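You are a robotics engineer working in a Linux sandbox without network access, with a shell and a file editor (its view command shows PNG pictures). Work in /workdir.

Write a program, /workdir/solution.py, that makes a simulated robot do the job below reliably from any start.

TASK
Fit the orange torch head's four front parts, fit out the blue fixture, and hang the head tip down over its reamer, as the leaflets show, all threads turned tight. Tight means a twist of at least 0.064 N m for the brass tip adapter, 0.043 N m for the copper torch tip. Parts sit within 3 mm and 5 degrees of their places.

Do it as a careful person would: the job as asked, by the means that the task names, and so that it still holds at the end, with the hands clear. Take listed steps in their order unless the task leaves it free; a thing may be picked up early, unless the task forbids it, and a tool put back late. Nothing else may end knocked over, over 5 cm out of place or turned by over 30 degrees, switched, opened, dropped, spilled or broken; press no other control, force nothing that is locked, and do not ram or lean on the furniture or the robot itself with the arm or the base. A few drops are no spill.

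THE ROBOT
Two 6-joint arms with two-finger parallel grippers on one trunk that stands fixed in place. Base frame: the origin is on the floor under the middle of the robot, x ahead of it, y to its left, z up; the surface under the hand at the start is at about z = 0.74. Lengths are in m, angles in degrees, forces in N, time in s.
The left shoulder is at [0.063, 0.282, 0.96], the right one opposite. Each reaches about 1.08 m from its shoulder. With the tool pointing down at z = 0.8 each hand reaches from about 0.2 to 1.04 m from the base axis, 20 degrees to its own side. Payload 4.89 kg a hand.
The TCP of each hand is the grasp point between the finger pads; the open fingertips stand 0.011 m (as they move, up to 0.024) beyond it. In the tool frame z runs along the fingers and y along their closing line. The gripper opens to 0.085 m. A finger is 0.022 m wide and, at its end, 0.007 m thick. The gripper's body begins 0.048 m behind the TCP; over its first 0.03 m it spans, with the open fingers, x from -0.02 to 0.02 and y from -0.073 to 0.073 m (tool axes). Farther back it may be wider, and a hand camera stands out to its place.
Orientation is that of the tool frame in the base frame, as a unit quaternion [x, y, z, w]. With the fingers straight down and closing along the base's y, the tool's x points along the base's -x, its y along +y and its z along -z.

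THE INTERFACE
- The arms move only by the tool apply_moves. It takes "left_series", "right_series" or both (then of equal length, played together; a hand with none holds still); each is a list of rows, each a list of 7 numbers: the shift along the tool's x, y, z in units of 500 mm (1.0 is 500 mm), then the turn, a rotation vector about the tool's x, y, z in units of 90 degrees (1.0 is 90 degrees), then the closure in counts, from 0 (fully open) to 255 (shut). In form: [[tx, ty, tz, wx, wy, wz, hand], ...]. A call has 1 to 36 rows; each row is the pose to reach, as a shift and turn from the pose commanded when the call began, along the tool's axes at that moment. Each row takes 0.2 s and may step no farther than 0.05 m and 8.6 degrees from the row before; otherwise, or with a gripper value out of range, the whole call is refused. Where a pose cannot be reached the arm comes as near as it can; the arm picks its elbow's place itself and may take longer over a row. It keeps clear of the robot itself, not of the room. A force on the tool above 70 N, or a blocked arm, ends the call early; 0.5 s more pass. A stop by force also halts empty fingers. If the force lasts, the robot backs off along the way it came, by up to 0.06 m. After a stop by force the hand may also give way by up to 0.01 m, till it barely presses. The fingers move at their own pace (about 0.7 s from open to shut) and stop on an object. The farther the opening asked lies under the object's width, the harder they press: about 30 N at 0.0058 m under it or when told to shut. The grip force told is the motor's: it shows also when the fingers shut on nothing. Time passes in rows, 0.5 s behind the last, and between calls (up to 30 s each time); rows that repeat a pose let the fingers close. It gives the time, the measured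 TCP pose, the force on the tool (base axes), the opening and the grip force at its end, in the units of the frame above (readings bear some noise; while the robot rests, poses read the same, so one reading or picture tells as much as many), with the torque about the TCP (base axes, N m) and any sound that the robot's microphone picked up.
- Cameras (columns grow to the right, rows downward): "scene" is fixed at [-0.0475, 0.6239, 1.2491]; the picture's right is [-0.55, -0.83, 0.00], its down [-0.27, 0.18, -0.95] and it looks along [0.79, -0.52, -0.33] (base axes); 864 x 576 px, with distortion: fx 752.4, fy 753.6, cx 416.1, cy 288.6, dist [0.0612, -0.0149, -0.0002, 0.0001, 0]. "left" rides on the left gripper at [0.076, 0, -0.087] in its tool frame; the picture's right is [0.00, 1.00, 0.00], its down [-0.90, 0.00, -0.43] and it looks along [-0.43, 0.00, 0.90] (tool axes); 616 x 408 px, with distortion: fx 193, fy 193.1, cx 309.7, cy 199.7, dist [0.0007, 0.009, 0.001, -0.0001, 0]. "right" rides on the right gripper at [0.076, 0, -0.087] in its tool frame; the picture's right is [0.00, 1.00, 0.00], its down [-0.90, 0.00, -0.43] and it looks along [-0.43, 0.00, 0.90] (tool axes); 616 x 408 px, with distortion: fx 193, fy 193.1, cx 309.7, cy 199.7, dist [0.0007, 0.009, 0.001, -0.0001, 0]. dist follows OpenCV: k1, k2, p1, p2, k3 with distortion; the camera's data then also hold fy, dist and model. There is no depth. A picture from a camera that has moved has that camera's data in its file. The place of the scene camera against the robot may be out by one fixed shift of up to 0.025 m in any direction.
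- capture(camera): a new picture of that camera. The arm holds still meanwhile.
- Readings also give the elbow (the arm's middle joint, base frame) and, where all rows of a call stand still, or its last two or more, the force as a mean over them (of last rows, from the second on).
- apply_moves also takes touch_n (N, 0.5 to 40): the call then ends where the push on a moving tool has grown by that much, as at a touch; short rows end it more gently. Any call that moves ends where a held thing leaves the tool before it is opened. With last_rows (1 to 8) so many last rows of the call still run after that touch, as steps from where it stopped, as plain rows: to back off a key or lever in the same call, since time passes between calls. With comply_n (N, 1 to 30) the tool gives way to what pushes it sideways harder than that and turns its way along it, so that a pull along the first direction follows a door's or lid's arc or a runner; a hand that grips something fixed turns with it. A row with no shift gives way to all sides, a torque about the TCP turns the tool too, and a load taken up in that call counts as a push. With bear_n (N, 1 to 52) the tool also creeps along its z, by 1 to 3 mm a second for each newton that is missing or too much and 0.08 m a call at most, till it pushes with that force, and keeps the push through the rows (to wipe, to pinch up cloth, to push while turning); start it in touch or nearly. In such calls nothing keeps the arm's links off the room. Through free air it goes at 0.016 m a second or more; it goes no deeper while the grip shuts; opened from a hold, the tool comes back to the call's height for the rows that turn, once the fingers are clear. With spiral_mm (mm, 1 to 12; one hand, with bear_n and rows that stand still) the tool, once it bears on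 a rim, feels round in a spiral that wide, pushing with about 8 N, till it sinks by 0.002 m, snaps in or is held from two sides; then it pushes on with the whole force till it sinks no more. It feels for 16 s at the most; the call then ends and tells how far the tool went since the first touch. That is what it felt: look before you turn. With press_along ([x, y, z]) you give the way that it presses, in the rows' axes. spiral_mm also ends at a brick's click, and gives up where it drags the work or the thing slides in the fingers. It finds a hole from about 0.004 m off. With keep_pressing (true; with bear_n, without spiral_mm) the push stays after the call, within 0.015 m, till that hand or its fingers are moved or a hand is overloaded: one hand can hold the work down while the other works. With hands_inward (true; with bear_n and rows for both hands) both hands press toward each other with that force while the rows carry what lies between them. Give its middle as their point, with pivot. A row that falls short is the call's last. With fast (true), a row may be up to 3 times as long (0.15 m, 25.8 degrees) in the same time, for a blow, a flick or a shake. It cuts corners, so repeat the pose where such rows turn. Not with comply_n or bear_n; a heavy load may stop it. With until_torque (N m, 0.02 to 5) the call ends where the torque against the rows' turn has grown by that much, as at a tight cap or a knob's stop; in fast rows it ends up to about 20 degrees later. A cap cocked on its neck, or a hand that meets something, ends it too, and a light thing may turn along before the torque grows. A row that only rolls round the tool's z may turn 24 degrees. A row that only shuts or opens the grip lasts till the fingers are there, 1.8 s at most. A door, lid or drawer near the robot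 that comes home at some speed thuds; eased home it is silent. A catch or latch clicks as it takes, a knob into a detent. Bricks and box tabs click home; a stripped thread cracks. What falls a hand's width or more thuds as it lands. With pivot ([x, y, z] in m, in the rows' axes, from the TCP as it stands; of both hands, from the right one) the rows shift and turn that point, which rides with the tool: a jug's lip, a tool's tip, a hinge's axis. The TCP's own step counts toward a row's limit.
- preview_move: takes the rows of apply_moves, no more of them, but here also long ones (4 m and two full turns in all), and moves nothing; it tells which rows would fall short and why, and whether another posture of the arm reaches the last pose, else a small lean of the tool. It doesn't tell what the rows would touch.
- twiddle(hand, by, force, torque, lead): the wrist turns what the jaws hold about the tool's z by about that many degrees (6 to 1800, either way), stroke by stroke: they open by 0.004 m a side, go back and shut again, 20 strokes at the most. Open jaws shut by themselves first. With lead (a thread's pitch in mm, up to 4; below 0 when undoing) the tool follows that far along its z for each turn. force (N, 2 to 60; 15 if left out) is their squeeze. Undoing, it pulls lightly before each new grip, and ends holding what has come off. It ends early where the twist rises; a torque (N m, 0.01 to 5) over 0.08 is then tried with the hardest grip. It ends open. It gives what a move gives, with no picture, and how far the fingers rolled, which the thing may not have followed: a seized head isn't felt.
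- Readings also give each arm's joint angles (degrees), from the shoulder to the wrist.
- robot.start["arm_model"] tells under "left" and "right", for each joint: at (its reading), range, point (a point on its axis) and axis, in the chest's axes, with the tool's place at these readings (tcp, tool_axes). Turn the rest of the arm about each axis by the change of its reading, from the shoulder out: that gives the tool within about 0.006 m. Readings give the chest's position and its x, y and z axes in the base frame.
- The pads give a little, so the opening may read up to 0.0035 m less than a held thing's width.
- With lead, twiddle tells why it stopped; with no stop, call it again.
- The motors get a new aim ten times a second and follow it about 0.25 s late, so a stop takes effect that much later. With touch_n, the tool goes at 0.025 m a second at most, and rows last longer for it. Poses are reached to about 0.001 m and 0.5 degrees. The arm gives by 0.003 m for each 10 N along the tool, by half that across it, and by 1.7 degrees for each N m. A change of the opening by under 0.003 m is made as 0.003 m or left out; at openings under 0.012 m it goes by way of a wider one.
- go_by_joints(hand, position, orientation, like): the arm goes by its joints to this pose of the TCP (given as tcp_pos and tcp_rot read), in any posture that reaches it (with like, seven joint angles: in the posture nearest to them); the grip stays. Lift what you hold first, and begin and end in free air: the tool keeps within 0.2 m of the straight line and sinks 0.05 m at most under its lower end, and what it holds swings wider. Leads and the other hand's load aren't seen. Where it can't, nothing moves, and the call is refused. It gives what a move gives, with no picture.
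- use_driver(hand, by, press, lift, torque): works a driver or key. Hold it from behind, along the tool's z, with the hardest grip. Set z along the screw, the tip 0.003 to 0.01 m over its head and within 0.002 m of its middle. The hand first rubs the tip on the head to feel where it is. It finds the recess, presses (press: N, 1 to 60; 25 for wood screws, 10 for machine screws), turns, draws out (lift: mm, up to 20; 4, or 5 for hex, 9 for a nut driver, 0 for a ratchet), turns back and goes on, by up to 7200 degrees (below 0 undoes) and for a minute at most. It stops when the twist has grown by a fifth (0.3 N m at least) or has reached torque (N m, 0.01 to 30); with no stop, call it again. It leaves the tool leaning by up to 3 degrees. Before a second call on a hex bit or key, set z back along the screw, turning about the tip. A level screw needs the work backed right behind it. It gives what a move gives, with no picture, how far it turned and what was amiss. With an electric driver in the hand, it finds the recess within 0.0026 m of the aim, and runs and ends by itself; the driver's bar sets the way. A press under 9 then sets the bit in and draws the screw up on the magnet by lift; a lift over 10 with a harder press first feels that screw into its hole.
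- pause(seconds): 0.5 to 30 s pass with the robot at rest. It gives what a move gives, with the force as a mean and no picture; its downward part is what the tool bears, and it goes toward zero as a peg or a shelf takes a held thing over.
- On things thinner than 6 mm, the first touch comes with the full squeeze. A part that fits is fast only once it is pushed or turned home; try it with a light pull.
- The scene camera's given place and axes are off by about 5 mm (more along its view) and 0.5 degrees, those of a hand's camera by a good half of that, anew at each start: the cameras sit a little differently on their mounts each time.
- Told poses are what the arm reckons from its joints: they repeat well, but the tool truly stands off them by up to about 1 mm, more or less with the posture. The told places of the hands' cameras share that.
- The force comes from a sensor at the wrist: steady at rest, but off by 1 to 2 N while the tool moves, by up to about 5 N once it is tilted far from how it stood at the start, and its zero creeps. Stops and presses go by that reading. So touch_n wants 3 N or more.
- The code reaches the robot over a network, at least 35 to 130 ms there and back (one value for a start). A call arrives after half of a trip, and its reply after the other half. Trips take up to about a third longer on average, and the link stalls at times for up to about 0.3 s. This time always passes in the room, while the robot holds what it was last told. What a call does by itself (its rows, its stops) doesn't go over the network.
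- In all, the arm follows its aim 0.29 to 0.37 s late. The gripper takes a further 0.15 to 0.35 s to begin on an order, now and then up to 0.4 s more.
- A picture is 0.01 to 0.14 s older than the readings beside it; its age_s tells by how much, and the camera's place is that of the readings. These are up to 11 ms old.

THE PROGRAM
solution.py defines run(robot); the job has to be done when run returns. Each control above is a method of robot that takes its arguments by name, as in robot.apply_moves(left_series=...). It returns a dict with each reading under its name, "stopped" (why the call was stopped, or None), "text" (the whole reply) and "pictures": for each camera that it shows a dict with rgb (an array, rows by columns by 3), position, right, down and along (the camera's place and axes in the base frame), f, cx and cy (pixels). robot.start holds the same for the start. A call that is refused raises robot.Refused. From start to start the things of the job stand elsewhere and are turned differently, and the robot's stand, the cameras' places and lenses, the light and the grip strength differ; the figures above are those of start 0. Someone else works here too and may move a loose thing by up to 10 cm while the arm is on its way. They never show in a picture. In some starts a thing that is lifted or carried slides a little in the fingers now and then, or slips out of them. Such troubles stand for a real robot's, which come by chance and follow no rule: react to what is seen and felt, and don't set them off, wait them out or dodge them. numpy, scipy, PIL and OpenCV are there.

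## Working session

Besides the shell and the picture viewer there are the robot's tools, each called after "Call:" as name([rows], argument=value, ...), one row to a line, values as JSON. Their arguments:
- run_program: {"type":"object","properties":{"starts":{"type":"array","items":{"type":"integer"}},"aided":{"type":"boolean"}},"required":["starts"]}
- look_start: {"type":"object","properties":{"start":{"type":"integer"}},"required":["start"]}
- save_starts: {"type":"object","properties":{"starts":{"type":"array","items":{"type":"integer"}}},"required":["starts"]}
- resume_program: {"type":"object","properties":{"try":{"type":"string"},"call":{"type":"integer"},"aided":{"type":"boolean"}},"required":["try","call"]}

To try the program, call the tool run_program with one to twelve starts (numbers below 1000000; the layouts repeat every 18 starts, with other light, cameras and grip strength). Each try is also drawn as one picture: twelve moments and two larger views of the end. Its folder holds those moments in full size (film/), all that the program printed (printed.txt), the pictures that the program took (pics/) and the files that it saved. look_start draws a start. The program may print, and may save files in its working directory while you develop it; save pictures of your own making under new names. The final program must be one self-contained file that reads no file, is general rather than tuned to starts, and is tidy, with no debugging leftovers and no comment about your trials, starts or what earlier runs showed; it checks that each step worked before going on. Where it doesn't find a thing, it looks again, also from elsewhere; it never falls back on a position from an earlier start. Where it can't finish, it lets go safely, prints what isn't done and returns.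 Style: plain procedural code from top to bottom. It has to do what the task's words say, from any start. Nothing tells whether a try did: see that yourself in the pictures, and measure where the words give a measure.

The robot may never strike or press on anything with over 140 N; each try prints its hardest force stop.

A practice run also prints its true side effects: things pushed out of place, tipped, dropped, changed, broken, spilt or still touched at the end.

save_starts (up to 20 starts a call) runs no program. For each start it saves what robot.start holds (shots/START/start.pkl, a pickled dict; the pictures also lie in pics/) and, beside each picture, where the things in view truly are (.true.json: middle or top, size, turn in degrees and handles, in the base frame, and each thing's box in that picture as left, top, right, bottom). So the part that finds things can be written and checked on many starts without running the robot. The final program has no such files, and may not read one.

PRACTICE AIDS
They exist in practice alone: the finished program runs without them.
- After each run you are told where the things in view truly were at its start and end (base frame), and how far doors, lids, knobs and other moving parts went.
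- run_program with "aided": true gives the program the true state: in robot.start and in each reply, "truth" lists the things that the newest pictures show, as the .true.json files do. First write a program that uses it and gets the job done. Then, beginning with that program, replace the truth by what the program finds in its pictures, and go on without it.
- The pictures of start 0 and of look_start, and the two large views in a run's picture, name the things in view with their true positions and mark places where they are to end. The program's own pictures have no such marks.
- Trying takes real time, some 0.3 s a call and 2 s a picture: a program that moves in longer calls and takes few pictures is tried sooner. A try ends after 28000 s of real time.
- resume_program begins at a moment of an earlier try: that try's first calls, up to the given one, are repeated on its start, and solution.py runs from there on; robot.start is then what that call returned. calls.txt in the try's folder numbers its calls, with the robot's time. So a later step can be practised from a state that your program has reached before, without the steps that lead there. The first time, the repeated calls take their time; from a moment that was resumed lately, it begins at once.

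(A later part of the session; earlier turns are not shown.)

```bash
cd /workdir && cat src/a_*.py src/b_*.py
```

```text
import functools
import itertools
import math

import cv2
import numpy as np
from scipy import ndimage
from scipy.spatial.transform import Rotation

HANDS = ("left", "right")
MM = 0.001
EX, EY, UP = np.eye(3)
FINGERS_DOWN = np.diag([-1.0, 1.0, -1.0])
WIDEST = 0.085
WRIST_FOLD = 149
GIVE = 0.0005  # how far the arm yields to a push along the fingers, in m per N
TABLE = 0.74

latest = {}
arms = {}
world = {}


class Trouble(Exception):
    """A step did not work out."""


class Stuck(Trouble):
    """An arm did not get where it was sent."""


class Lost(Trouble):
    """A thing cannot be found, however long it is looked for."""


# ---------------------------------------------------------------- poses

def unit(v):
    return v / np.maximum(np.linalg.norm(v, axis=-1, keepdims=True), 1e-12)


def turn(axis, degrees):
    return Rotation.from_rotvec(np.asarray(axis, float) * np.radians(degrees)).as_matrix()


def pose(place=(0, 0, 0), axes=np.eye(3)):
    matrix = np.eye(4)
    matrix[:3, :3] = axes
    matrix[:3, 3] = place
    return matrix


def inverse(frame):
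    return pose(-frame[:3, :3].T @ frame[:3, 3], frame[:3, :3].T)


def into_base(frame, points):
    return np.asarray(points, float) @ frame[:3, :3].T + frame[:3, 3]


def into_frame(frame, points):
    return (np.asarray(points, float) - frame[:3, 3]) @ frame[:3, :3]


def shifted(frame, shift):
    return pose(frame[:3, 3] + shift, frame[:3, :3])


def nudged(frame, change):
    """The frame shifted and turned along its own axes."""
    return frame @ pose(change[:3], Rotation.from_rotvec(change[3:]).as_matrix())


def difference(start, end):
    """Shift and rotation vector from one frame to another, in the first one's axes."""
    step = inverse(start) @ end
    return np.r_[step[:3, 3], Rotation.from_matrix(step[:3, :3]).as_rotvec()]


def remoteness(start, end):
    """How far a hand has to move from one pose to another, its turn included."""
    return np.linalg.norm(difference(start, end) * [1, 1, 1, 0.1, 0.1, 0.1])


def angle_between(a, b):
    return np.degrees(np.arccos(np.clip(unit(a) @ unit(b), -1, 1)))


def angle_about(axis, a, b):
    """Signed angle in degrees from a to b, both square to the axis."""
    return np.degrees(np.arctan2(np.sum(np.cross(a, b) * axis, -1), np.sum(a * b, -1)))


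def tilt_of(frame):
    return angle_between(frame[:3, 2], UP)


def lying(frame):
    return 30 < tilt_of(frame) < 150


def spun(frame, degrees):
    return frame @ pose(axes=turn(UP, degrees))


def wrapped(degrees, period=360.0):
    return (degrees + period / 2) % period - period / 2


def tool_axes(yaw, pitch=0.0):
    """Fingers down, turned by yaw and leaning by pitch away from the camera's side."""
    return turn(UP, yaw) @ turn(EY, -pitch) @ FINGERS_DOWN


def straight(start, end, step=0.04, degrees=7.5):
    """Poses along the straight way from start to end, without the start."""
    change = difference(start, end)
    count = int(max(1, np.ceil(np.linalg.norm(change[:3]) / step),
                    np.ceil(np.degrees(np.linalg.norm(change[3:])) / degrees)))
    return [nudged(start, change * k / count) for k in range(1, count + 1)]


# ---------------------------------------------------------------- the arms

def learn_arms(start):
    """Take the arms' joints and the cameras' mounts from the start's readings."""
    chest = pose(start["chest position"], np.array(start["chest axes"]).T)
    real = [0, 1, 3, 4, 5, 6]
    for hand in HANDS:
        model = start["arm_model"][hand]
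        points = into_base(chest, np.array(model["point"])[real])
        axes = unit(np.array(model["axis"])[real] @ chest[:3, :3].T)
        tool = chest @ pose(model["tcp"], Rotation.from_matrix(np.array(model["tool_axes"]).T).as_matrix())
        arms[hand] = {
            "at": np.array(model["at"])[real], "range": np.array(model["range"])[real],
            "points": points, "axes": axes, "tool": tool,
            "tool_length": (tool[:3, 3] - points[4]) @ tool[:3, 2],
            "offset": np.zeros(3), "correction": np.eye(4), "closure": 0, "load": None, "mishaps": [],
        }
        arms[hand]["mount"] = inverse(tool_pose(hand)) @ told_camera(start["pictures"][hand])


def told_camera(picture):
    axes = np.array([picture["right"], picture["down"], picture["along"]], float).T
    return pose(picture["position"], Rotation.from_matrix(axes).as_matrix())


def tool_pose(hand):
    return pose(latest[hand + "_tcp_pos"] + arms[hand]["offset"], Rotation.from_quat(latest[hand + "_tcp_rot"]).as_matrix())


def other(hand):
    return HANDS[1 - HANDS.index(hand)]


def link_frames(hand, joints):
    """How each link has moved from where the arm model has it."""
    arm = arms[hand]
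    turns = Rotation.from_rotvec(arm["axes"] * np.radians(joints - arm["at"])[:, None]).as_matrix()
    frames, total = [], np.eye(4)
    for point, axes in zip(arm["points"], turns):
        total = total @ pose(point - axes @ point, axes)
        frames.append(total)
    return frames


def pose_at(hand, joints):
    return link_frames(hand, joints)[-1] @ arms[hand]["tool"]


def joints_for(hand, tool):
    """Joint angles for a tool pose in the arm's starting posture, or None if it is out of reach."""
    arm = arms[hand]
    points, axes, home = arm["points"], arm["axes"], arm["tool"]
    across = axes[1]
    wrist_home = home[:3, 3] - arm["tool_length"] * home[:3, 2]
    wrist = tool[:3, 3] - arm["tool_length"] * tool[:3, 2]
    offset = across @ (wrist_home - points[0])
    flat = (wrist - points[0]) * [1, 1, 0]
    if np.linalg.norm(flat) < abs(offset) + 0.08:
        return None
    ahead = unit((wrist_home - points[0] - offset * across) * [1, 1, 0])
    first = angle_about(axes[0], offset * across + np.sqrt(flat @ flat - offset ** 2) * ahead, flat)
    back = turn(axes[0], -first)
    wrist = points[0] + back @ (wrist - points[0])
    x, z = back @ tool[:3, 0], back @ tool[:3, 2]
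    if abs(across @ z) > np.cos(np.radians(14)):
        return None
    fifth_axis = unit(np.cross(across, z)) * np.sign(np.cross(across, home[:3, 2]) @ axes[4])
    bend = angle_about(across, axes[4], fifth_axis)
    bent = turn(across, bend)
    fifth = angle_about(fifth_axis, bent @ home[:3, 2], z)
    sixth = angle_about(z * np.sign(axes[5] @ home[:3, 2]), turn(fifth_axis, fifth) @ bent @ home[:3, 0], x)
    in_plane = np.eye(3) - np.outer(across, across)
    upper, fore = in_plane @ (points[2] - points[1]), in_plane @ (points[3] - points[2])
    span = in_plane @ (wrist - bent @ (wrist_home - points[3]) - points[1])
    a, b, c = np.linalg.norm([upper, fore, span], axis=1)
    if not 0.17 < c < a + b - 0.012:
        return None
    elbow_home = angle_about(across, upper, fore)
    elbow = np.sign(elbow_home) * np.degrees(np.arccos((c * c - a * a - b * b) / (2 * a * b))) - elbow_home
    second = angle_about(across, upper + turn(across, elbow) @ fore, span)
    joints = arm["at"] + [first, second, elbow * np.sign(axes[2] @ across),
                          (bend - second - elbow) * np.sign(axes[3] @ across), fifth, sixth]
    middle = arm["range"].mean(1)
    joints = middle + wrapped(joints - middle)
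    if np.any(joints < arm["range"][:, 0] + 3) or np.any(joints > arm["range"][:, 1] - 3) or abs(joints[4]) > WRIST_FOLD:
        return None
    return joints


# ---------------------------------------------------------------- the fixture (mm, from the head holder's foot on the table)

PLATE = (-85, 85, -335, 50, 16)
BLOCK = (-20, 75, -227, -77, 70)
SPINDLE = (25, -120, 86.5)
STUD = (25, -197, 81.5)
RING = (47, -285, 38)
FRAME = (-43, -287, 26)
PEGS = [(-60, -90, 39), (-60, -147, 39), (-60, -204, 39)]
HOLDER = (0, 0, 27.7)
TRAY = (39, 71, 115, 215, 18)
SOCKETS = {"head": (0, 0, 16), "torch": (0, 0, 16), "tip": (55, 190, 12), "reamer": (55, 140, 4)}


def circle(middle, radius, count=24):
    """Points of a level circle and its tangents, anticlockwise; a negative radius runs clockwise."""
    angles = np.arange(count) * 2 * np.pi / count
    spokes = np.c_[np.cos(angles), np.sin(angles), np.zeros(count)]
    return np.c_[(middle + abs(radius) * spokes) * MM, np.sign(radius) * np.cross(UP, spokes)]


def segment(start, end, count):
    start, along = np.asarray(start, float), np.subtract(end, start)
    edges = np.empty((count, 6))
    edges[:, :3] = (start + along * (np.arange(count)[:, None] + 1) / (count + 1)) * MM
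    edges[:, 3:] = along / math.hypot(*along)
    return edges


def polygon(corners, count=6):
    return np.vstack([segment(a, b, count) for a, b in zip(corners, np.roll(corners, -1, 0))])


def oblong(middle, half_x, half_y):
    return middle + np.array([[1, 1, 0], [-1, 1, 0], [-1, -1, 0], [1, -1, 0]]) * [half_x, half_y, 0]


def hexagon(middle, across_flats):
    return circle(middle, across_flats / np.sqrt(3), 6)[:, :3] / MM


# All these edges have bare metal or table on their left and blue paint or shade on their right.
FIXTURE_EDGES = np.vstack([
    circle(HOLDER, 34.1), polygon(hexagon(HOLDER, 46.7)[::-1], 3), circle(SPINDLE, -6, 12), circle(SPINDLE, 18.1),
    circle(STUD, 4.9, 8), circle(RING, 23.1), circle(RING, -19.6), *[circle(peg, 8.15, 12) for peg in PEGS],
    polygon(oblong(FRAME, 23.6, 28.65)), polygon(oblong(FRAME, 20.7, 25.7)[::-1]),
    polygon(oblong((-47, 0, 16.7), 5.25, 31.2), 4), polygon(oblong((0, -142.5, 14.6), 84.5, 192.1)[::-1], 16)])


# ---------------------------------------------------------------- the parts

# Each part is a stack of sections along its own z, in mm: from, to, radius there and there,
# colour, and number of flats (with flats, the radius is that of the circle which touches them).
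SECTIONS = {
    "head": [(0, 12, 22.8, 22.8, "plain", 6), (12, 34, 27, 27, "plain", 0), (34, 50, 28, 28, "plain", 0),
             (50, 107, 26, 26, "copper", 0), (107, 118, 26, 17.6, "copper", 0), (118, 155, 12, 12, "dark", 0),
             (155, 160, 12.6, 12.6, "brass", 0), (160, 165, 12.1, 12.1, "dark", 0), (165, 171, 19, 19, "plain", 0),
             (171, 186, 10, 10, "brass", 0), (186, 194, 2.7, 2.7, "brass", 0)],
    "adapter": [(0, 32, 6, 6, "brass", 6)],
    "diffuser": [(0, 22, 10, 10, "plain", 0)],
    "tip": [(0, 7, 2.7, 2.7, "copper", 0), (7, 22.2, 4.7, 4.7, "copper", 6), (22.2, 29, 4.3, 2.3, "copper", 0)],
    "nozzle": [(0, 11, 13, 13, "plain", 0), (11, 46, 13.4, 13.4, "copper", 0), (46, 72, 13.4, 11.5, "copper", 0)],
    "reamer": [(0, 14, 5, 5, "plain", 0), (14, 21.7, 12.4, 12.4, "dark", 0), (21.7, 37.4, 6.6, 6.6, "plain", 0)],
    "rest": [(0, 20, 26, 26, "plain", 0), (20, 85.5, 25, 25, "open", 0), (85.5, 120, 25.9, 25.9, "plain", 0)],
    "spray cup": [(0, 14, 10.9, 10.9, "brass", 0), (14, 26, 10.9, 17, "brass", 0)],
    "flask": [(0, 70, 19, 19, "plain", 0), (70, 78, 19, 10.4, "plain", 0), (78, 93, 10.8, 10.8, "red", 0)],
    "spatter cup": [(0, 34, 19.55, 19.55, "brass", 4)],
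    "reserve": [(0, 46, 13.4, 13.4, "plain", 0), (46, 72, 13.4, 11.5, "plain", 0)],
}
SECTIONS["torch"] = SECTIONS["head"][:-2] + [(z0 + 171, z1 + 171, *rest) for z0, z1, *rest in SECTIONS["nozzle"]]
# The mouths of the bores: height and radius.
MOUTHS = {"adapter": [(0, 3), (32, 3)], "diffuser": [(0, 7.25), (22, 7.25)], "nozzle": [(0, 10.5), (72, 8.25)],
          "rest": [(0, 20), (120, 15.8)], "spray cup": [(0, 5.5), (26, 13.9)], "spatter cup": [(34, 17.3)],
          "reserve": [(0, 10.5), (72, 8.25)]}
STREAKED = {"reserve": (0, 72, 12.7), "rest": (20, 85, 25)}
GROOVES = 16.7
CUP_STRETCH = 5
HEAVY = ("head", "torch")
FRONT_PARTS = ("adapter", "diffuser", "tip", "nozzle")
HELD_BY_RIM = ("spray cup",)
# These have much the same outline either way up, and go onto their seats both ways.
EITHER_WAY = ("adapter", "diffuser", "tip")
# Heights on each part's axis at which it is easiest to tell from the table.
MARKS = {"head": (80, 137, 58, 102), "adapter": (16, 4, 28), "diffuser": (11, 2, 20), "tip": (15, 8, 23), "nozzle": (40, 14, 68),
         "reamer": (18,), "rest": (55, 100, 10), "spray cup": (13, 3, 23), "flask": (86, 8, 40), "spatter cup": (17,),
         "reserve": (36, 5, 20, 52, 67), "torch": (80, 137, 58, 102)}
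LYING_TILTS = {"head": [92], "torch": [92], "reamer": [90, 110, 63], "spray cup": [77]}
HUES = {"red": 2, "copper": 36, "brass": 74}
COLOURS = ["plain", "dark", *HUES]


def length_of(kind):
    return SECTIONS[kind][-1][1] * MM


def middle_of(kind, frame):
    return into_base(frame, UP * length_of(kind) / 2)


def radii_of(kind, heights):
    """A part's radius at these heights on its axis, all in mm."""
    knots = np.array([knot for z0, z1, r0, r1, *_ in SECTIONS[kind] for knot in ((z0, r0), (z1, r1))])
    return np.interp(heights, *knots.T, 0, 0)


def corners_of(z, radius, flats):
    middle = np.array([0, 0, z])
    return hexagon(middle, 2 * radius) if flats == 6 else oblong(middle, radius, radius + CUP_STRETCH)


def rim(z, radius, flats):
    if flats:
        return polygon(corners_of(z, radius, flats), 2 + int(radius / 4))
    return circle(np.array([0, 0, z]), radius, int(10 + 1.3 * radius))


@functools.cache
def rims_of(kind):
    """The edges of a part that do not depend on where it is seen from."""
    sections, found = SECTIONS[kind], []
    for below, (z0, z1, r0, r1, colour, flats), above in zip([None] + sections, sections, sections[1:] + [None]):
        if colour != "open":
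            if below is None or abs(below[3] - r0) > 0.6:
                found.append(rim(z0, r0, flats))
            if above is None or abs(above[2] - r1) > 0.6 or above[4:] != (colour, flats):
                found.append(rim(z1, r1, flats))
    mouths = [rim(z, radius, 4 * (kind == "spatter cup")) for z, radius in MOUTHS.get(kind, [])]
    return np.vstack(found + mouths)


def inside(kind, points, margin=0.3):
    """Which points, given in the part's frame, lie within its outer shape."""
    x, y, z = np.moveaxis(np.asarray(points) / MM, -1, 0)
    spread = {0: np.hypot(x, y)}
    within = np.zeros(x.shape, bool)
    for z0, z1, r0, r1, _, flats in SECTIONS[kind]:
        if flats not in spread:
            spread[flats] = (np.maximum(abs(y), 0.866 * abs(x) + 0.5 * abs(y)) if flats == 6
                             else np.maximum(abs(x), abs(y) - CUP_STRETCH))
        within |= (z > z0 + 0.05) & (z < z1 - 0.05) & (spread[flats] < r0 + (r1 - r0) * (z - z0) / (z1 - z0) - margin)
    return within


def unshaded(kind, points, eye):
    """Which points of a part its own body does not hide."""
    steps = np.array([1, 2, 4, 6, 9, 13, 18, 24, 32, 42, 55, 70, 90]) * MM
    return ~inside(kind, points[:, None] + unit(eye - points)[:, None] * steps[:, None]).any(1)


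def outline(kind, eye):
    """The edges of a part that show from the eye, all in the part's frame."""
    sides = []
    ex, ey, ez = eye / MM
    for z0, z1, r0, r1, colour, flats in SECTIONS[kind]:
        count = int(1.8 * np.sqrt(z1 - z0)) - 2
        cosine = (r0 + (r1 - r0) / (z1 - z0) * (ez - z0)) / max(np.hypot(ex, ey), 1e-6)
        if flats:
            corners = corners_of(z0, r0, flats)
            facing = np.sum(np.cross(np.roll(corners, -1, 0) - corners, UP) * (eye / MM - corners), 1) > 0
            sides += [segment(corner, corner + UP * (z1 - z0), count) for corner in corners[facing != np.roll(facing, 1)]]
        elif colour != "open" and abs(cosine) < 0.97:
            for angle in np.arctan2(ey, ex) + np.array([-1, 1]) * np.arccos(cosine):
                spoke = np.array([np.cos(angle), np.sin(angle), 0])
                sides.append(segment(r0 * spoke + z0 * UP, r1 * spoke + z1 * UP, count))
    edges = np.vstack([rims_of(kind), *sides])
    return edges[unshaded(kind, edges[:, :3], eye)]


def streaks(kind, eye):
    """Lines along the side of a lying part where glints or bars run that way."""
    z0, z1, radius = STREAKED[kind]
    angles = np.arctan2(eye[1], eye[0]) + np.arcsin([-0.7, -0.5, -0.2, 0.2, 0.5, 0.7])
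    spokes = radius * np.c_[np.cos(angles), np.sin(angles), 0 * angles]
    return np.vstack([segment(spoke + z0 * UP, spoke + z1 * UP, 12) for spoke in spokes])


def colour_number(colour):
    return COLOURS.index(colour) if colour in COLOURS else 0


@functools.cache
def skin_of(kind):
    """Points spread over a part's sides, and the colour at each."""
    points, colours = [], []
    for z0, z1, r0, r1, colour, flats in SECTIONS[kind]:
        rings = int(np.ceil((z1 - z0) / (4 + max(r0, r1) / 4)))
        for share in (np.arange(rings) + 0.5) / rings:
            z, radius = z0 + share * (z1 - z0), r0 + share * (r1 - r0)
            ring = polygon(corners_of(z, radius, flats), 7 - flats) if flats else circle(z * UP, radius, 10)
            points.append(ring[:, :3])
            colours += [colour_number(colour)] * len(ring)
    return np.vstack(points), np.array(colours)


@functools.cache
def hull_of(kind):
    """Balls of no size all over the part, for keeping it clear of other things."""
    points = np.vstack([skin_of(kind)[0], rims_of(kind)[::2, :3]])
    return np.c_[points, np.zeros(len(points))]


def solids_of(kind, frame):
    solids = []
    for z0, z1, r0, r1, _, flats in SECTIONS[kind]:
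        across = [r0, r0 + CUP_STRETCH] if flats == 4 else [max(r0, r1) * (1.155 if flats else 1)]
        solids.append((frame @ pose(UP * (z0 + z1) / 2 * MM), np.array(across + [(z1 - z0) / 2]) * MM))
    return solids


def box_solid(frame, x0, x1, y0, y1, top):
    return frame @ pose(np.array([x0 + x1, y0 + y1, top]) * MM / 2), np.array([x1 - x0, y1 - y0, top]) * MM / 2


def walls_of(frame, x0, x1, y0, y1, top):
    return [box_solid(frame, a - 2, b + 2, c - 2, d + 2, top)
            for a, b, c, d in ((x0, x0, y0, y1), (x1, x1, y0, y1), (x0, x1, y0, y0), (x0, x1, y1, y1))]


def fixture_solids(frame):
    """Plate, block and tray, then what stands on them."""
    posts = [(HOLDER, 34), (SPINDLE, 19), (STUD, 5), (RING, 23)] + [(peg, 10) for peg in PEGS]
    return [box_solid(frame, *PLATE), box_solid(frame, *BLOCK), box_solid(frame, *TRAY),
            box_solid(frame, FRAME[0] - 24, FRAME[0] + 24, FRAME[1] - 29, FRAME[1] + 29, FRAME[2]),
            *[(frame @ pose(np.array([x, y, top / 2]) * MM), np.array([radius, top / 2]) * MM)
              for (x, y, top), radius in posts]]


# ---------------------------------------------------------------- the leaflets' stands (from the middle of the foot edge)

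LEANING = pose((0, 0, 0), turn(EY, -62)) @ pose((0.15, 0, 0))
LEAFLET_EDGES = polygon(into_base(LEANING, oblong((0, 0, 0), 0.15, 0.21)) / MM, 12)


def leaflet_solids(frame):
    return [(frame @ LEANING @ pose((0, 0, -0.003)), np.array([0.153, 0.214, 0.006])),
            (frame @ pose((0.15, 0, 0.1), turn(EY, -22)), np.array([0.008, 0.214, 0.11]))]


# ---------------------------------------------------------------- the steps, in the leaflets' order

# Part; its seat in the fixture's frame; from how high above the seat it has to come straight down; below what height it is
# on; how far to move aside when it lands on the rim (all mm); how hard to feel for it (N). The torch is the finished head.
JOB = [
    ("head", (0, 0, 16), 12, 5.5, 1.1, 5),
    ("adapter", (0, 0, 202), 8, 5.5, 1.1, 6),
    ("diffuser", (0, 0, 202), 32, 8, 1.1, 8),
    ("tip", (0, 0, 227), 7, 5.2, 1.1, 6),
    ("nozzle", (0, 0, 187), 69, 16, 1.1, 6),
    ("reamer", (*SPINDLE[:2], 73), 14, 6, 1.1, 8),
    ("rest", (*SPINDLE[:2], 70), 42, 8, 2, 6),
    ("spray cup", (*STUD[:2], 70), 12, 7, 1.1, 6),
    ("flask", (*RING[:2], 16), 22, 9, 1.1, 6),
    ("spatter cup", (*FRAME[:2], 16), 10, 4, 1.1, 3.5),
    *[("reserve", (*peg[:2], 16), 23, 9, 1.3, 6) for peg in PEGS],
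    ("torch", (*SPINDLE[:2], 361.5), 72, 15, 3, 6),
]
# The twist (N m) to which the threads are turned, the finger opening for pressing the parts that click,
# and the part that shows where another one has to go.
THREADS = {"adapter": 0.11, "tip": 0.075}
PITCH = 1.0
CLICKS = {"diffuser": 0.0155, "nozzle": 0.0135, "spray cup": 0.024}
GUIDES = {"adapter": "head", "diffuser": "adapter", "tip": "adapter", "nozzle": "diffuser", "torch": "rest"}
```

```bash
cd /workdir && cat src/c_*.py src/d_*.py
```

```text
# ---------------------------------------------------------------- pictures

SCATTER = np.vstack([np.zeros(6), np.random.default_rng(0).normal(size=(2500, 6))])


def make_view(hand, picture):
    """A hand camera's picture, freed of the lens's distortion, with a mask of what the hand itself does not hide."""
    lens = np.array([[picture["f"], 0, picture["cx"]], [0, picture.get("fy", picture["f"]), picture["cy"]], [0, 0, 1]])
    rgb = np.asarray(picture["rgb"], np.float32)
    layers = cv2.undistort(np.dstack([rgb, np.ones_like(rgb[..., 0])]), lens, np.array(picture.get("dist", [0.0] * 5)))
    view = {"hand": hand, "told": told_camera(picture), "lens": lens,
            "smooth": cv2.GaussianBlur(layers[..., :3], (0, 0), 0.65),
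            "free": ndimage.binary_erosion(layers[..., 3] > 0.99, iterations=4).astype(np.uint8)}
    view["free"][int(lens[1, 2] + 0.61 * lens[1, 1]):] = 0
    width = latest[hand + "_width"]
    balls = np.vstack([finger_balls(width), body_balls(width)])
    mount = arms[hand]["mount"] @ arms[hand]["correction"]
    depths = into_frame(mount, balls[:, :3])[:, 2]
    for pixel, depth, radius in zip(project(view, balls[:, :3], mount), depths, balls[:, 3]):
        if depth > 0.03:
            cv2.circle(view["free"], np.round(pixel).astype(int).tolist(), int(lens[0, 0] * (radius + 0.002) / depth) + 1, 0, -1)
    return view


def camera_of(view):
    arm = arms[view["hand"]]
    return shifted(view["told"], arm["offset"]) @ arm["correction"]


def project(view, points, camera=None):
    """Pixels of points in the base frame; those behind the camera land far off the picture."""
    matrix = view["lens"] @ inverse(camera_of(view) if camera is None else camera)[:3]
    rays = cv2.transform(points.reshape(1, -1, 3), matrix).reshape(points.shape) if points.size else points
    return rays[..., :2] / np.maximum(rays[..., 2:], 1e-5)


def sample(image, pixels):
    """Values of an image between its pixels; zero outside it."""
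    count = pixels.size // 2
    padded = np.zeros((count // 256 + 1, 256, 2), np.float32)
    padded.reshape(-1, 2)[:count] = pixels.reshape(-1, 2)
    values = cv2.remap(image, padded, None, cv2.INTER_LINEAR)
    return values.reshape(-1, *image.shape[2:])[:count].reshape(*pixels.shape[:-1], *image.shape[2:])


def blocked(eye, points, solids):
    """Which points are hidden from the eye behind one of the solids."""
    hidden = np.zeros(len(points), bool)
    for frame, half in solids:
        start = into_frame(frame, points)
        ray = into_frame(frame, eye) - start + 1e-9
        slabs = slice(2, 3) if len(half) == 2 else slice(0, 3)
        size = half[-1:] if len(half) == 2 else half
        ends = np.sort([(-size - start[:, slabs]) / ray[:, slabs], (size - start[:, slabs]) / ray[:, slabs]], axis=0)
        enter, leave = ends[0].max(1), ends[1].min(1)
        if len(half) == 2:
            a, b = np.sum(ray[:, :2] ** 2, 1), np.sum(ray[:, :2] * start[:, :2], 1)
            root = np.sqrt(np.maximum(b * b - a * (np.sum(start[:, :2] ** 2, 1) - half[0] ** 2), 0))
            enter, leave = np.maximum(enter, (-b - root) / a), np.minimum(leave, (-b + root) / a)
        hidden |= (np.minimum(leave, 1) - np.maximum(enter, 0)) * np.linalg.norm(ray, axis=1) > 0.002
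    return hidden


def edge_pixels(view, frame, edges):
    """Where a model's edges lie in the picture, and the directions square to them, to their right."""
    pixels = project(view, into_base(frame, edges[:, :3]))
    along = unit(project(view, into_base(frame, edges[:, :3] + 1e-4 * edges[:, 3:6])) - pixels)
    return pixels, np.c_[-along[:, 1], along[:, 0]]


def contrasts_across(view, pixels, normals, reach, darker_right=False):
    """Offsets in quarter pixels across each model edge, and the picture's contrast at each."""
    offsets = np.arange(-reach - 0.5, reach + 0.51, 0.25)
    line = pixels[:, None] + normals[:, None] * offsets[:, None]
    aside = normals[:, None, ::-1] * [1, -1]
    colours = sum(sample(view["smooth"], line + k * aside) for k in (-1, 0, 1)) / 3
    steps = ndimage.gaussian_filter1d(colours[:, :-4] - colours[:, 4:], 1.2, axis=1, mode="nearest")
    return offsets[2:-2], steps[..., 0] if darker_right else np.linalg.norm(steps, axis=2) / np.sqrt(3)


def find_edges(view, pixels, normals, reach, darker_right=False):
    """The offset in pixels to the clearest edge across each model edge, and that edge's contrast."""
    offsets, contrast = contrasts_across(view, pixels, normals, reach, darker_right)
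    peaks = (contrast[:, 1:-1] >= contrast[:, :-2]) & (contrast[:, 1:-1] > contrast[:, 2:])
    merit = peaks * np.sqrt(np.maximum(contrast[:, 1:-1], 0)) * np.exp(-0.5 * (offsets[1:-1] / reach) ** 2)
    rows, best = np.arange(len(pixels)), merit.argmax(1) + 1
    before, at, after = (contrast[rows, best + k] for k in (-1, 0, 1))
    between = np.clip(0.5 * (before - after) / np.minimum(before - 2 * at + after, -1e-6), -1, 1)
    return offsets[best] + 0.25 * between, at * (merit.max(1) > 0)


def in_the_open(view, pixels):
    return sample(view["free"], pixels) > 0


def slopes(function, count):
    """A function's value at zero and its derivatives there."""
    value = function(np.zeros(count))
    return value, np.stack([(function(step) - value) / 1e-5 for step in 1e-5 * np.eye(count)], -1)


def fit_fixture(hand, views, frame, reaches, cover=(), calibrate=True):
    """Fit the fixture's pose, and with it the camera's true seat on the hand; returns the pose and the share of edges met."""
    leeway = np.array([0.02, 0.02, 1e-5, 1e-5, 1e-5, 0.1] + ([0.003] * 3 + [0.007] * 3 if calibrate else [1e-6] * 6))
    first, share = frame, 0.0
    for reach in reaches:
        drift = np.r_[difference(first, frame), difference(np.eye(4), arms[hand]["correction"]) * calibrate]
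        normal, right = np.diag(leeway ** -2.0), -drift / leeway ** 2
        met = []
        for view in views:
            camera = camera_of(view)
            pixels, normals = edge_pixels(view, frame, FIXTURE_EDGES)
            seen = in_the_open(view, pixels) & ~blocked(camera[:3, 3], into_base(frame, FIXTURE_EDGES[:, :3]),
                                                        [box_solid(frame, *BLOCK), *cover])
            if seen.sum() < 10:
                continue
            points, normals = FIXTURE_EDGES[seen, :3], normals[seen]
            offsets, contrast = find_edges(view, pixels[seen], normals, reach, darker_right=True)
            _, slope = slopes(lambda change: np.sum(normals * project(
                view, into_base(nudged(frame, change[:6]), points), nudged(camera, change[6:])), 1), 12)
            weights = (contrast > 5) / (1 + (offsets / (0.2 * reach)) ** 2)
            normal += slope.T @ (slope * weights[:, None])
            right += slope.T @ (offsets * weights)
            met.extend((contrast > 5) & (abs(offsets) < 0.8))
        change = np.linalg.solve(normal, right)
        frame = nudged(frame, change[:6])
        arms[hand]["correction"] = nudged(arms[hand]["correction"], change[6:])
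        share = np.mean(met) if met else 0.0
    return frame, share


def visible_outline(view, kind, frame, cover):
    """The part's edges that this view shows."""
    eye = camera_of(view)[:3, 3]
    edges = outline(kind, into_frame(frame, eye))
    points = into_base(frame, edges[:, :3])
    return edges[in_the_open(view, project(view, points)) & ~blocked(eye, points, cover)]


def votes_for(view, pixels, normals, offsets):
    """How much edge the picture shows for each row of offsets across the model's edges."""
    reach = min(np.ceil(np.percentile(abs(offsets[:200]), 99)) + 1, 30)
    _, contrast = contrasts_across(view, pixels, normals, reach)
    crest = (contrast / (ndimage.maximum_filter1d(contrast, 13, axis=1) + 0.1)) ** 3 * contrast / (contrast + 5)
    columns = np.clip(np.round(4 * (offsets + reach)), 0, contrast.shape[1] - 1).astype(int)
    return crest[np.arange(len(pixels)), columns].sum(1)


def fit_part(views, kind, frame, leeway, cover=(), pivot=None):
    """Move a part's model onto its edges in the views.

    Leeway tells how far it may be off along (m) and about (rad) the pivot's axes, by default those
    of the base at the part's middle. Returns the pose and the share of edges met.
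    """
    if pivot is None:
        pivot = pose(middle_of(kind, frame))
    seat, change, share = inverse(pivot) @ frame, np.zeros(6), 0.0
    stiffness = np.maximum(leeway, 1e-6) ** -2.0
    for scatter, reach in ((1, 0), (0.3, 0), (0, 2), (0, 1.5), (0, 1.5)):
        guesses = scatter * SCATTER * leeway
        votes = -0.5 * (change + guesses) ** 2 @ stiffness
        normal, right, met = np.diag(stiffness), -stiffness * change, []
        probes = [nudged(pivot, change + step) @ seat for step in 1e-5 * np.eye(6)]
        for view in views:
            edges = visible_outline(view, kind, frame, cover)
            if len(edges) < 6:
                continue
            pixels, normals = edge_pixels(view, frame, edges)
            moved = project(view, np.array([into_base(probe, edges[:, :3]) for probe in probes]))
            slope = np.sum((moved - pixels) * normals, 2).T / 1e-5
            if scatter:
                votes += votes_for(view, pixels, normals, guesses @ slope.T)
                continue
            offsets, contrast = find_edges(view, pixels, normals, reach)
            weights = contrast ** 2 / (contrast ** 2 + 64) / (1 + (offsets / (0.3 * reach)) ** 2)
            normal += slope.T @ (slope * weights[:, None])
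            right += slope.T @ (offsets * weights)
            met.extend(contrast ** 2 / (contrast ** 2 + 9) / (1 + (offsets / 0.7) ** 4))
        change = change + (guesses[votes.argmax()] if scatter else np.linalg.solve(normal, right))
        frame = nudged(pivot, change) @ seat
        share = np.mean(met) if met else 0.0
    return frame, share


# ---------------------------------------------------------------- clearance

TRUNK = [(pose([0, 0, 0.4]), np.array([0.15, 0.55, 0.4])), (pose([0, 0, 0.6]), np.array([0.12, 0.6]))]
ROOMY = 0.03


def fingertip(width):
    """How far the fingertips stand beyond the TCP at this opening."""
    return np.sqrt(0.0575 ** 2 - (0.037 - (WIDEST - width) / 2) ** 2) - 0.033


def chain(start, end, radius, count):
    """A row of balls, each as x, y, z and radius."""
    return np.c_[np.linspace(start, end, count), np.full(count, radius)]


@functools.cache
def finger_balls(width):
    inner, tip = width / 2, fingertip(width)
    rows = []
    for x in (-0.009, 0, 0.009):
        rows.append(chain([x, inner + 0.002, tip - 0.002], [x, inner + 0.002, tip - 0.036], 0.002, 7))
        rows.append(chain([x, inner + 0.0055, tip - 0.002], [x, inner + 0.012, tip - 0.036], 0.002, 7))
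    one = np.vstack(rows)
    return np.vstack([one, one * [1, -1, 1, 1]])


@functools.cache
def body_balls(width):
    inner, tip = width / 2, fingertip(width)
    rows = []
    for x in (-0.008, 0.008):
        rows.append(chain([x, inner + 0.012, tip - 0.042], [x, inner + 0.025, tip - 0.052], 0.007, 3))
        rows.append(chain([x, inner + 0.025, tip - 0.052], [x, 0.058, -0.085], 0.008, 6))
        rows.append(chain([1.5 * x, inner + 0.009, tip - 0.046], [1.5 * x, 0.013, -0.077], 0.008, 6))
    one = np.vstack(rows)
    return np.vstack([one, one * [1, -1, 1, 1],
                      chain([0, -0.02, -0.085], [0, 0.02, -0.085], 0.026, 3),
                      chain([0, 0, -0.105], [0, 0, -0.26], 0.044, 8),
                      chain([0.082, 0, -0.1], [0.082, 0, -0.1], 0.032, 1),
                      chain([0.045, 0, -0.13], [0.065, 0, -0.12], 0.022, 2)])


def arm_balls(hand, joints):
    arm = arms[hand]
    points, across = arm["points"], arm["axes"][1]
    frames = link_frames(hand, joints)
    wrist = arm["tool"][:3, 3] - arm["tool_length"] * arm["tool"][:3, 2]
    inner_elbow = points[2] + across * (across @ (points[1] - points[2]))
    links = [(1, points[1], inner_elbow, 0.062, 8), (2, inner_elbow, points[2], 0.065, 3),
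             (2, points[2], points[3], 0.054, 12), (2, points[3], points[3], 0.066, 1),
             (2, points[3] + 0.02 * unit(points[3] - points[4]), points[4], 0.047, 6),
             (3, points[4] + 0.02 * unit(points[4] - wrist), wrist, 0.047, 5)]
    return np.vstack([chain(into_base(frames[k], a), into_base(frames[k], b), radius, count)
                      for k, a, b, radius, count in links])


def placed(frame, balls):
    return np.c_[into_base(frame, balls[:, :3]), balls[:, 3]]


def lowest(frame, balls):
    return np.min(into_base(frame, balls[:, :3])[:, 2] - balls[:, 3])


def distance_to(solid, points):
    """Signed distance to a box (three half sizes) or a cylinder (radius and half length)."""
    frame, half = solid
    x, y, z = np.abs(frame[:3, :3].T @ (points - frame[:3, 3]).T)
    over = np.array([np.sqrt(x * x + y * y), z] if len(half) == 2 else [x, y, z]) - half[:, None]
    return np.linalg.norm(np.maximum(over, 0), axis=0) + np.minimum(over.max(0), 0)


def gaps(balls, solids):
    """The distance from the balls to each solid, as far as it is less than roomy."""
    middle = balls[:, :3].mean(0)
    reach = np.max(np.linalg.norm(balls[:, :3] - middle, axis=1) + balls[:, 3]) + ROOMY
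    return np.array([min(ROOMY, np.min(distance_to(solid, balls[:, :3]) - balls[:, 3]))
                     if math.dist(solid[0][:3, 3], middle) - math.hypot(*solid[1]) < reach else ROOMY for solid in solids])


@functools.cache
def hand_balls(*widths):
    return np.vstack([balls(width) for width in widths for balls in (finger_balls, body_balls)])


def travelling_balls(load):
    """The hand with its load or, if empty, at any opening."""
    if load is None:
        return hand_balls(0, WIDEST / 2, WIDEST)
    return np.vstack([hand_balls(load["width"]), placed(load["grip"], hull_of(load["kind"]))])


def parking_pose(hand):
    return pose([0.4, 0.52 if hand == "left" else -0.52, TABLE + 0.38], FINGERS_DOWN)


def parked_solids(hand):
    """One box round an arm that waits in its parking pose."""
    tool = parking_pose(hand)
    balls = np.vstack([placed(tool, hand_balls(WIDEST)), arm_balls(hand, joints_for(hand, tool))])
    frame = pose(axes=turn(UP, angle_about(UP, EX, tool[:3, 3] - arms[hand]["points"][0])))
    low, high = (pick(into_frame(frame, balls[:, :3]) + side * balls[:, 3:], 0) for pick, side in ((np.min, -1), (np.max, 1)))
    return [(frame @ pose((low + high) / 2), (high - low) / 2)]


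def gaps_at(hand, tool, balls, solids, spare=0.02):
    """The clearances of the arm and of balls that ride on the tool, with room to spare from the robot itself.

    They are below zero if the pose is out of reach.
    """
    joints, own = joints_for(hand, tool), TRUNK + arms[other(hand)]["parked"]
    if joints is None:
        return np.full(len(solids + own), -1.0)
    arm, balls = arm_balls(hand, joints)[-19:] + [0, 0, 0, 0.008], placed(tool, balls)
    return np.r_[np.minimum(gaps(balls, solids), gaps(arm, solids)), gaps(np.vstack([arm, balls]) + [0, 0, 0, spare], own)]


def obstacles(*without):
    """All that stands in the way, but for the given parts."""
    return world["furniture"] + part_solids(*without)


def part_solids(*without):
    return [solid for part in world["parts"] if part["frame"] is not None and not any(part is one for one in without)
            for solid in solids_of(part["kind"], part["frame"])]


# ---------------------------------------------------------------- moving

def note(reply):
    latest.update(reply)
    world["clicked"] = world["clicked"] or "snap" in reply["text"] or "click" in reply["text"]
    return reply


def closure_for(width):
    return float(np.clip(255 * (1 - width / WIDEST), 0, 255))


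def follow(robot, hand, way, width=None, **options):
    """Take the tool through the poses of a way; returns the last reply."""
    if width is not None:
        arms[hand]["closure"] = closure_for(width)
    for first in range(0, len(way), 36):
        start = tool_pose(hand)
        changes = [difference(start, tool) for tool in way[first:first + 36]]
        rows = [[*map(float, change[:3] / 0.5), *map(float, change[3:] / (np.pi / 2)), arms[hand]["closure"]]
                for change in changes]
        reply = note(robot.apply_moves(**{hand + "_series": rows}, **options))
        if reply["stopped"]:
            break
        if "out of reach" in reply["text"] and math.dist(tool_pose(hand)[:3, 3], nudged(start, changes[-1])[:3, 3]) > 0.004:
            raise Stuck("the %s arm could not get there" % hand)
    return reply


def swing(hand, start, end):
    """Poses from start to end with all joints turning evenly, or None if either is out of reach."""
    first, last = joints_for(hand, start), joints_for(hand, end)
    if first is None or last is None:
        return None
    count = len(straight(start, end))
    while True:
        way = [pose_at(hand, first + (last - first) * k / count) for k in range(1, count)] + [end]
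        if all(len(straight(a, b, 0.045, 7.8)) == 1 for a, b in zip([start] + way, way)):
            return way
        count += 1 + count // 6


def drawn_in(hand, tool, distance):
    """A pose that is far out, brought nearer to the shoulder."""
    outward = (tool[:3, 3] - arms[hand]["points"][1]) * [1, 1, 0]
    return shifted(tool, -unit(outward) * distance * (np.linalg.norm(outward) > 0.5))


def find_way(hand, start, end, solids, load):
    """A clear way between two poses: up, across above the loose things, and down."""
    balls = travelling_balls(load)
    ends = [(tool, max(-0.02, gaps_at(hand, tool, balls, solids, 0).min())) for tool in (start, end)]
    least = min(0.004, ends[0][1] - 0.001, ends[1][1] - 0.001)
    far = np.linalg.norm((end - start)[:2, 3]) > 0.03
    best, best_cost = None, np.inf
    for back in (0.0, 0.08, 0.16):
        for clearance in (0.0, 0.07, 0.135, 0.19, 0.25, 0.3, 0.36, 0.44)[2 * far:]:
            rise, fall = (shifted(drawn_in(hand, tool, back), UP * max(0, TABLE + clearance - lowest(tool, balls)))
                          for tool in (start, end))
            across = swing(hand, rise, fall)
            if across is None:
                continue
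            way = straight(start, rise) + across + straight(fall, end)
            cost = plain = 0.01 * len(way)
            for tool in way:
                clear = gaps_at(hand, tool, balls, solids, 0).min()
                wanted = min(ROOMY, *(there + 0.2 * remoteness(tool, near) for near, there in ends))
                cost += np.inf if clear < least else max(0, wanted - clear) / max(clear, 0.002)
                if cost >= best_cost:
                    break
            if cost < plain + 0.2:
                return way
            if cost < best_cost:
                best, best_cost = way, cost
    return best


def pass_along(robot, hand, way, width=None):
    """Follow a way on which the hand should meet nothing."""
    if way is None:
        raise Trouble("there is no clear way for the %s hand" % hand)
    stopped = follow(robot, hand, way, width)["stopped"]
    if stopped:
        raise (Trouble if "left the tool" in stopped else Stuck)(stopped)


def way_to(hand, goal):
    return find_way(hand, tool_pose(hand), goal, obstacles(), arms[hand]["load"])


def mishaps_near(hand, tool):
    """How often things have gone wrong for the hand in about this pose."""
    return sum(remoteness(there, tool) < reach for there, reach in arms[hand]["mishaps"])


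def go_to(robot, hand, goal, width=None):
    """Go to a pose by a clear way; if the arm gets stuck, come back that way."""
    start, way = tool_pose(hand), way_to(hand, goal)
    try:
        pass_along(robot, hand, way, width)
    except Stuck:
        arms[hand]["mishaps"].append((goal, 0.06))
        back = way[:np.argmin([remoteness(tool_pose(hand), tool) for tool in way])][::-1] + [start]
        follow(robot, hand, straight(tool_pose(hand), back[0]) + back[1:])
        raise


def park(robot, hand):
    if np.linalg.norm(difference(tool_pose(hand), parking_pose(hand))) > 0.05:
        go_to(robot, hand, parking_pose(hand))


def travel(robot, hand, goal, width=None):
    park(robot, other(hand))
    go_to(robot, hand, goal, width)


def shift_by(robot, hand, shift, step=0.02):
    pass_along(robot, hand, straight(tool_pose(hand), shifted(tool_pose(hand), shift), step))


def set_opening(robot, hand, width):
    follow(robot, hand, [tool_pose(hand)], width)
```

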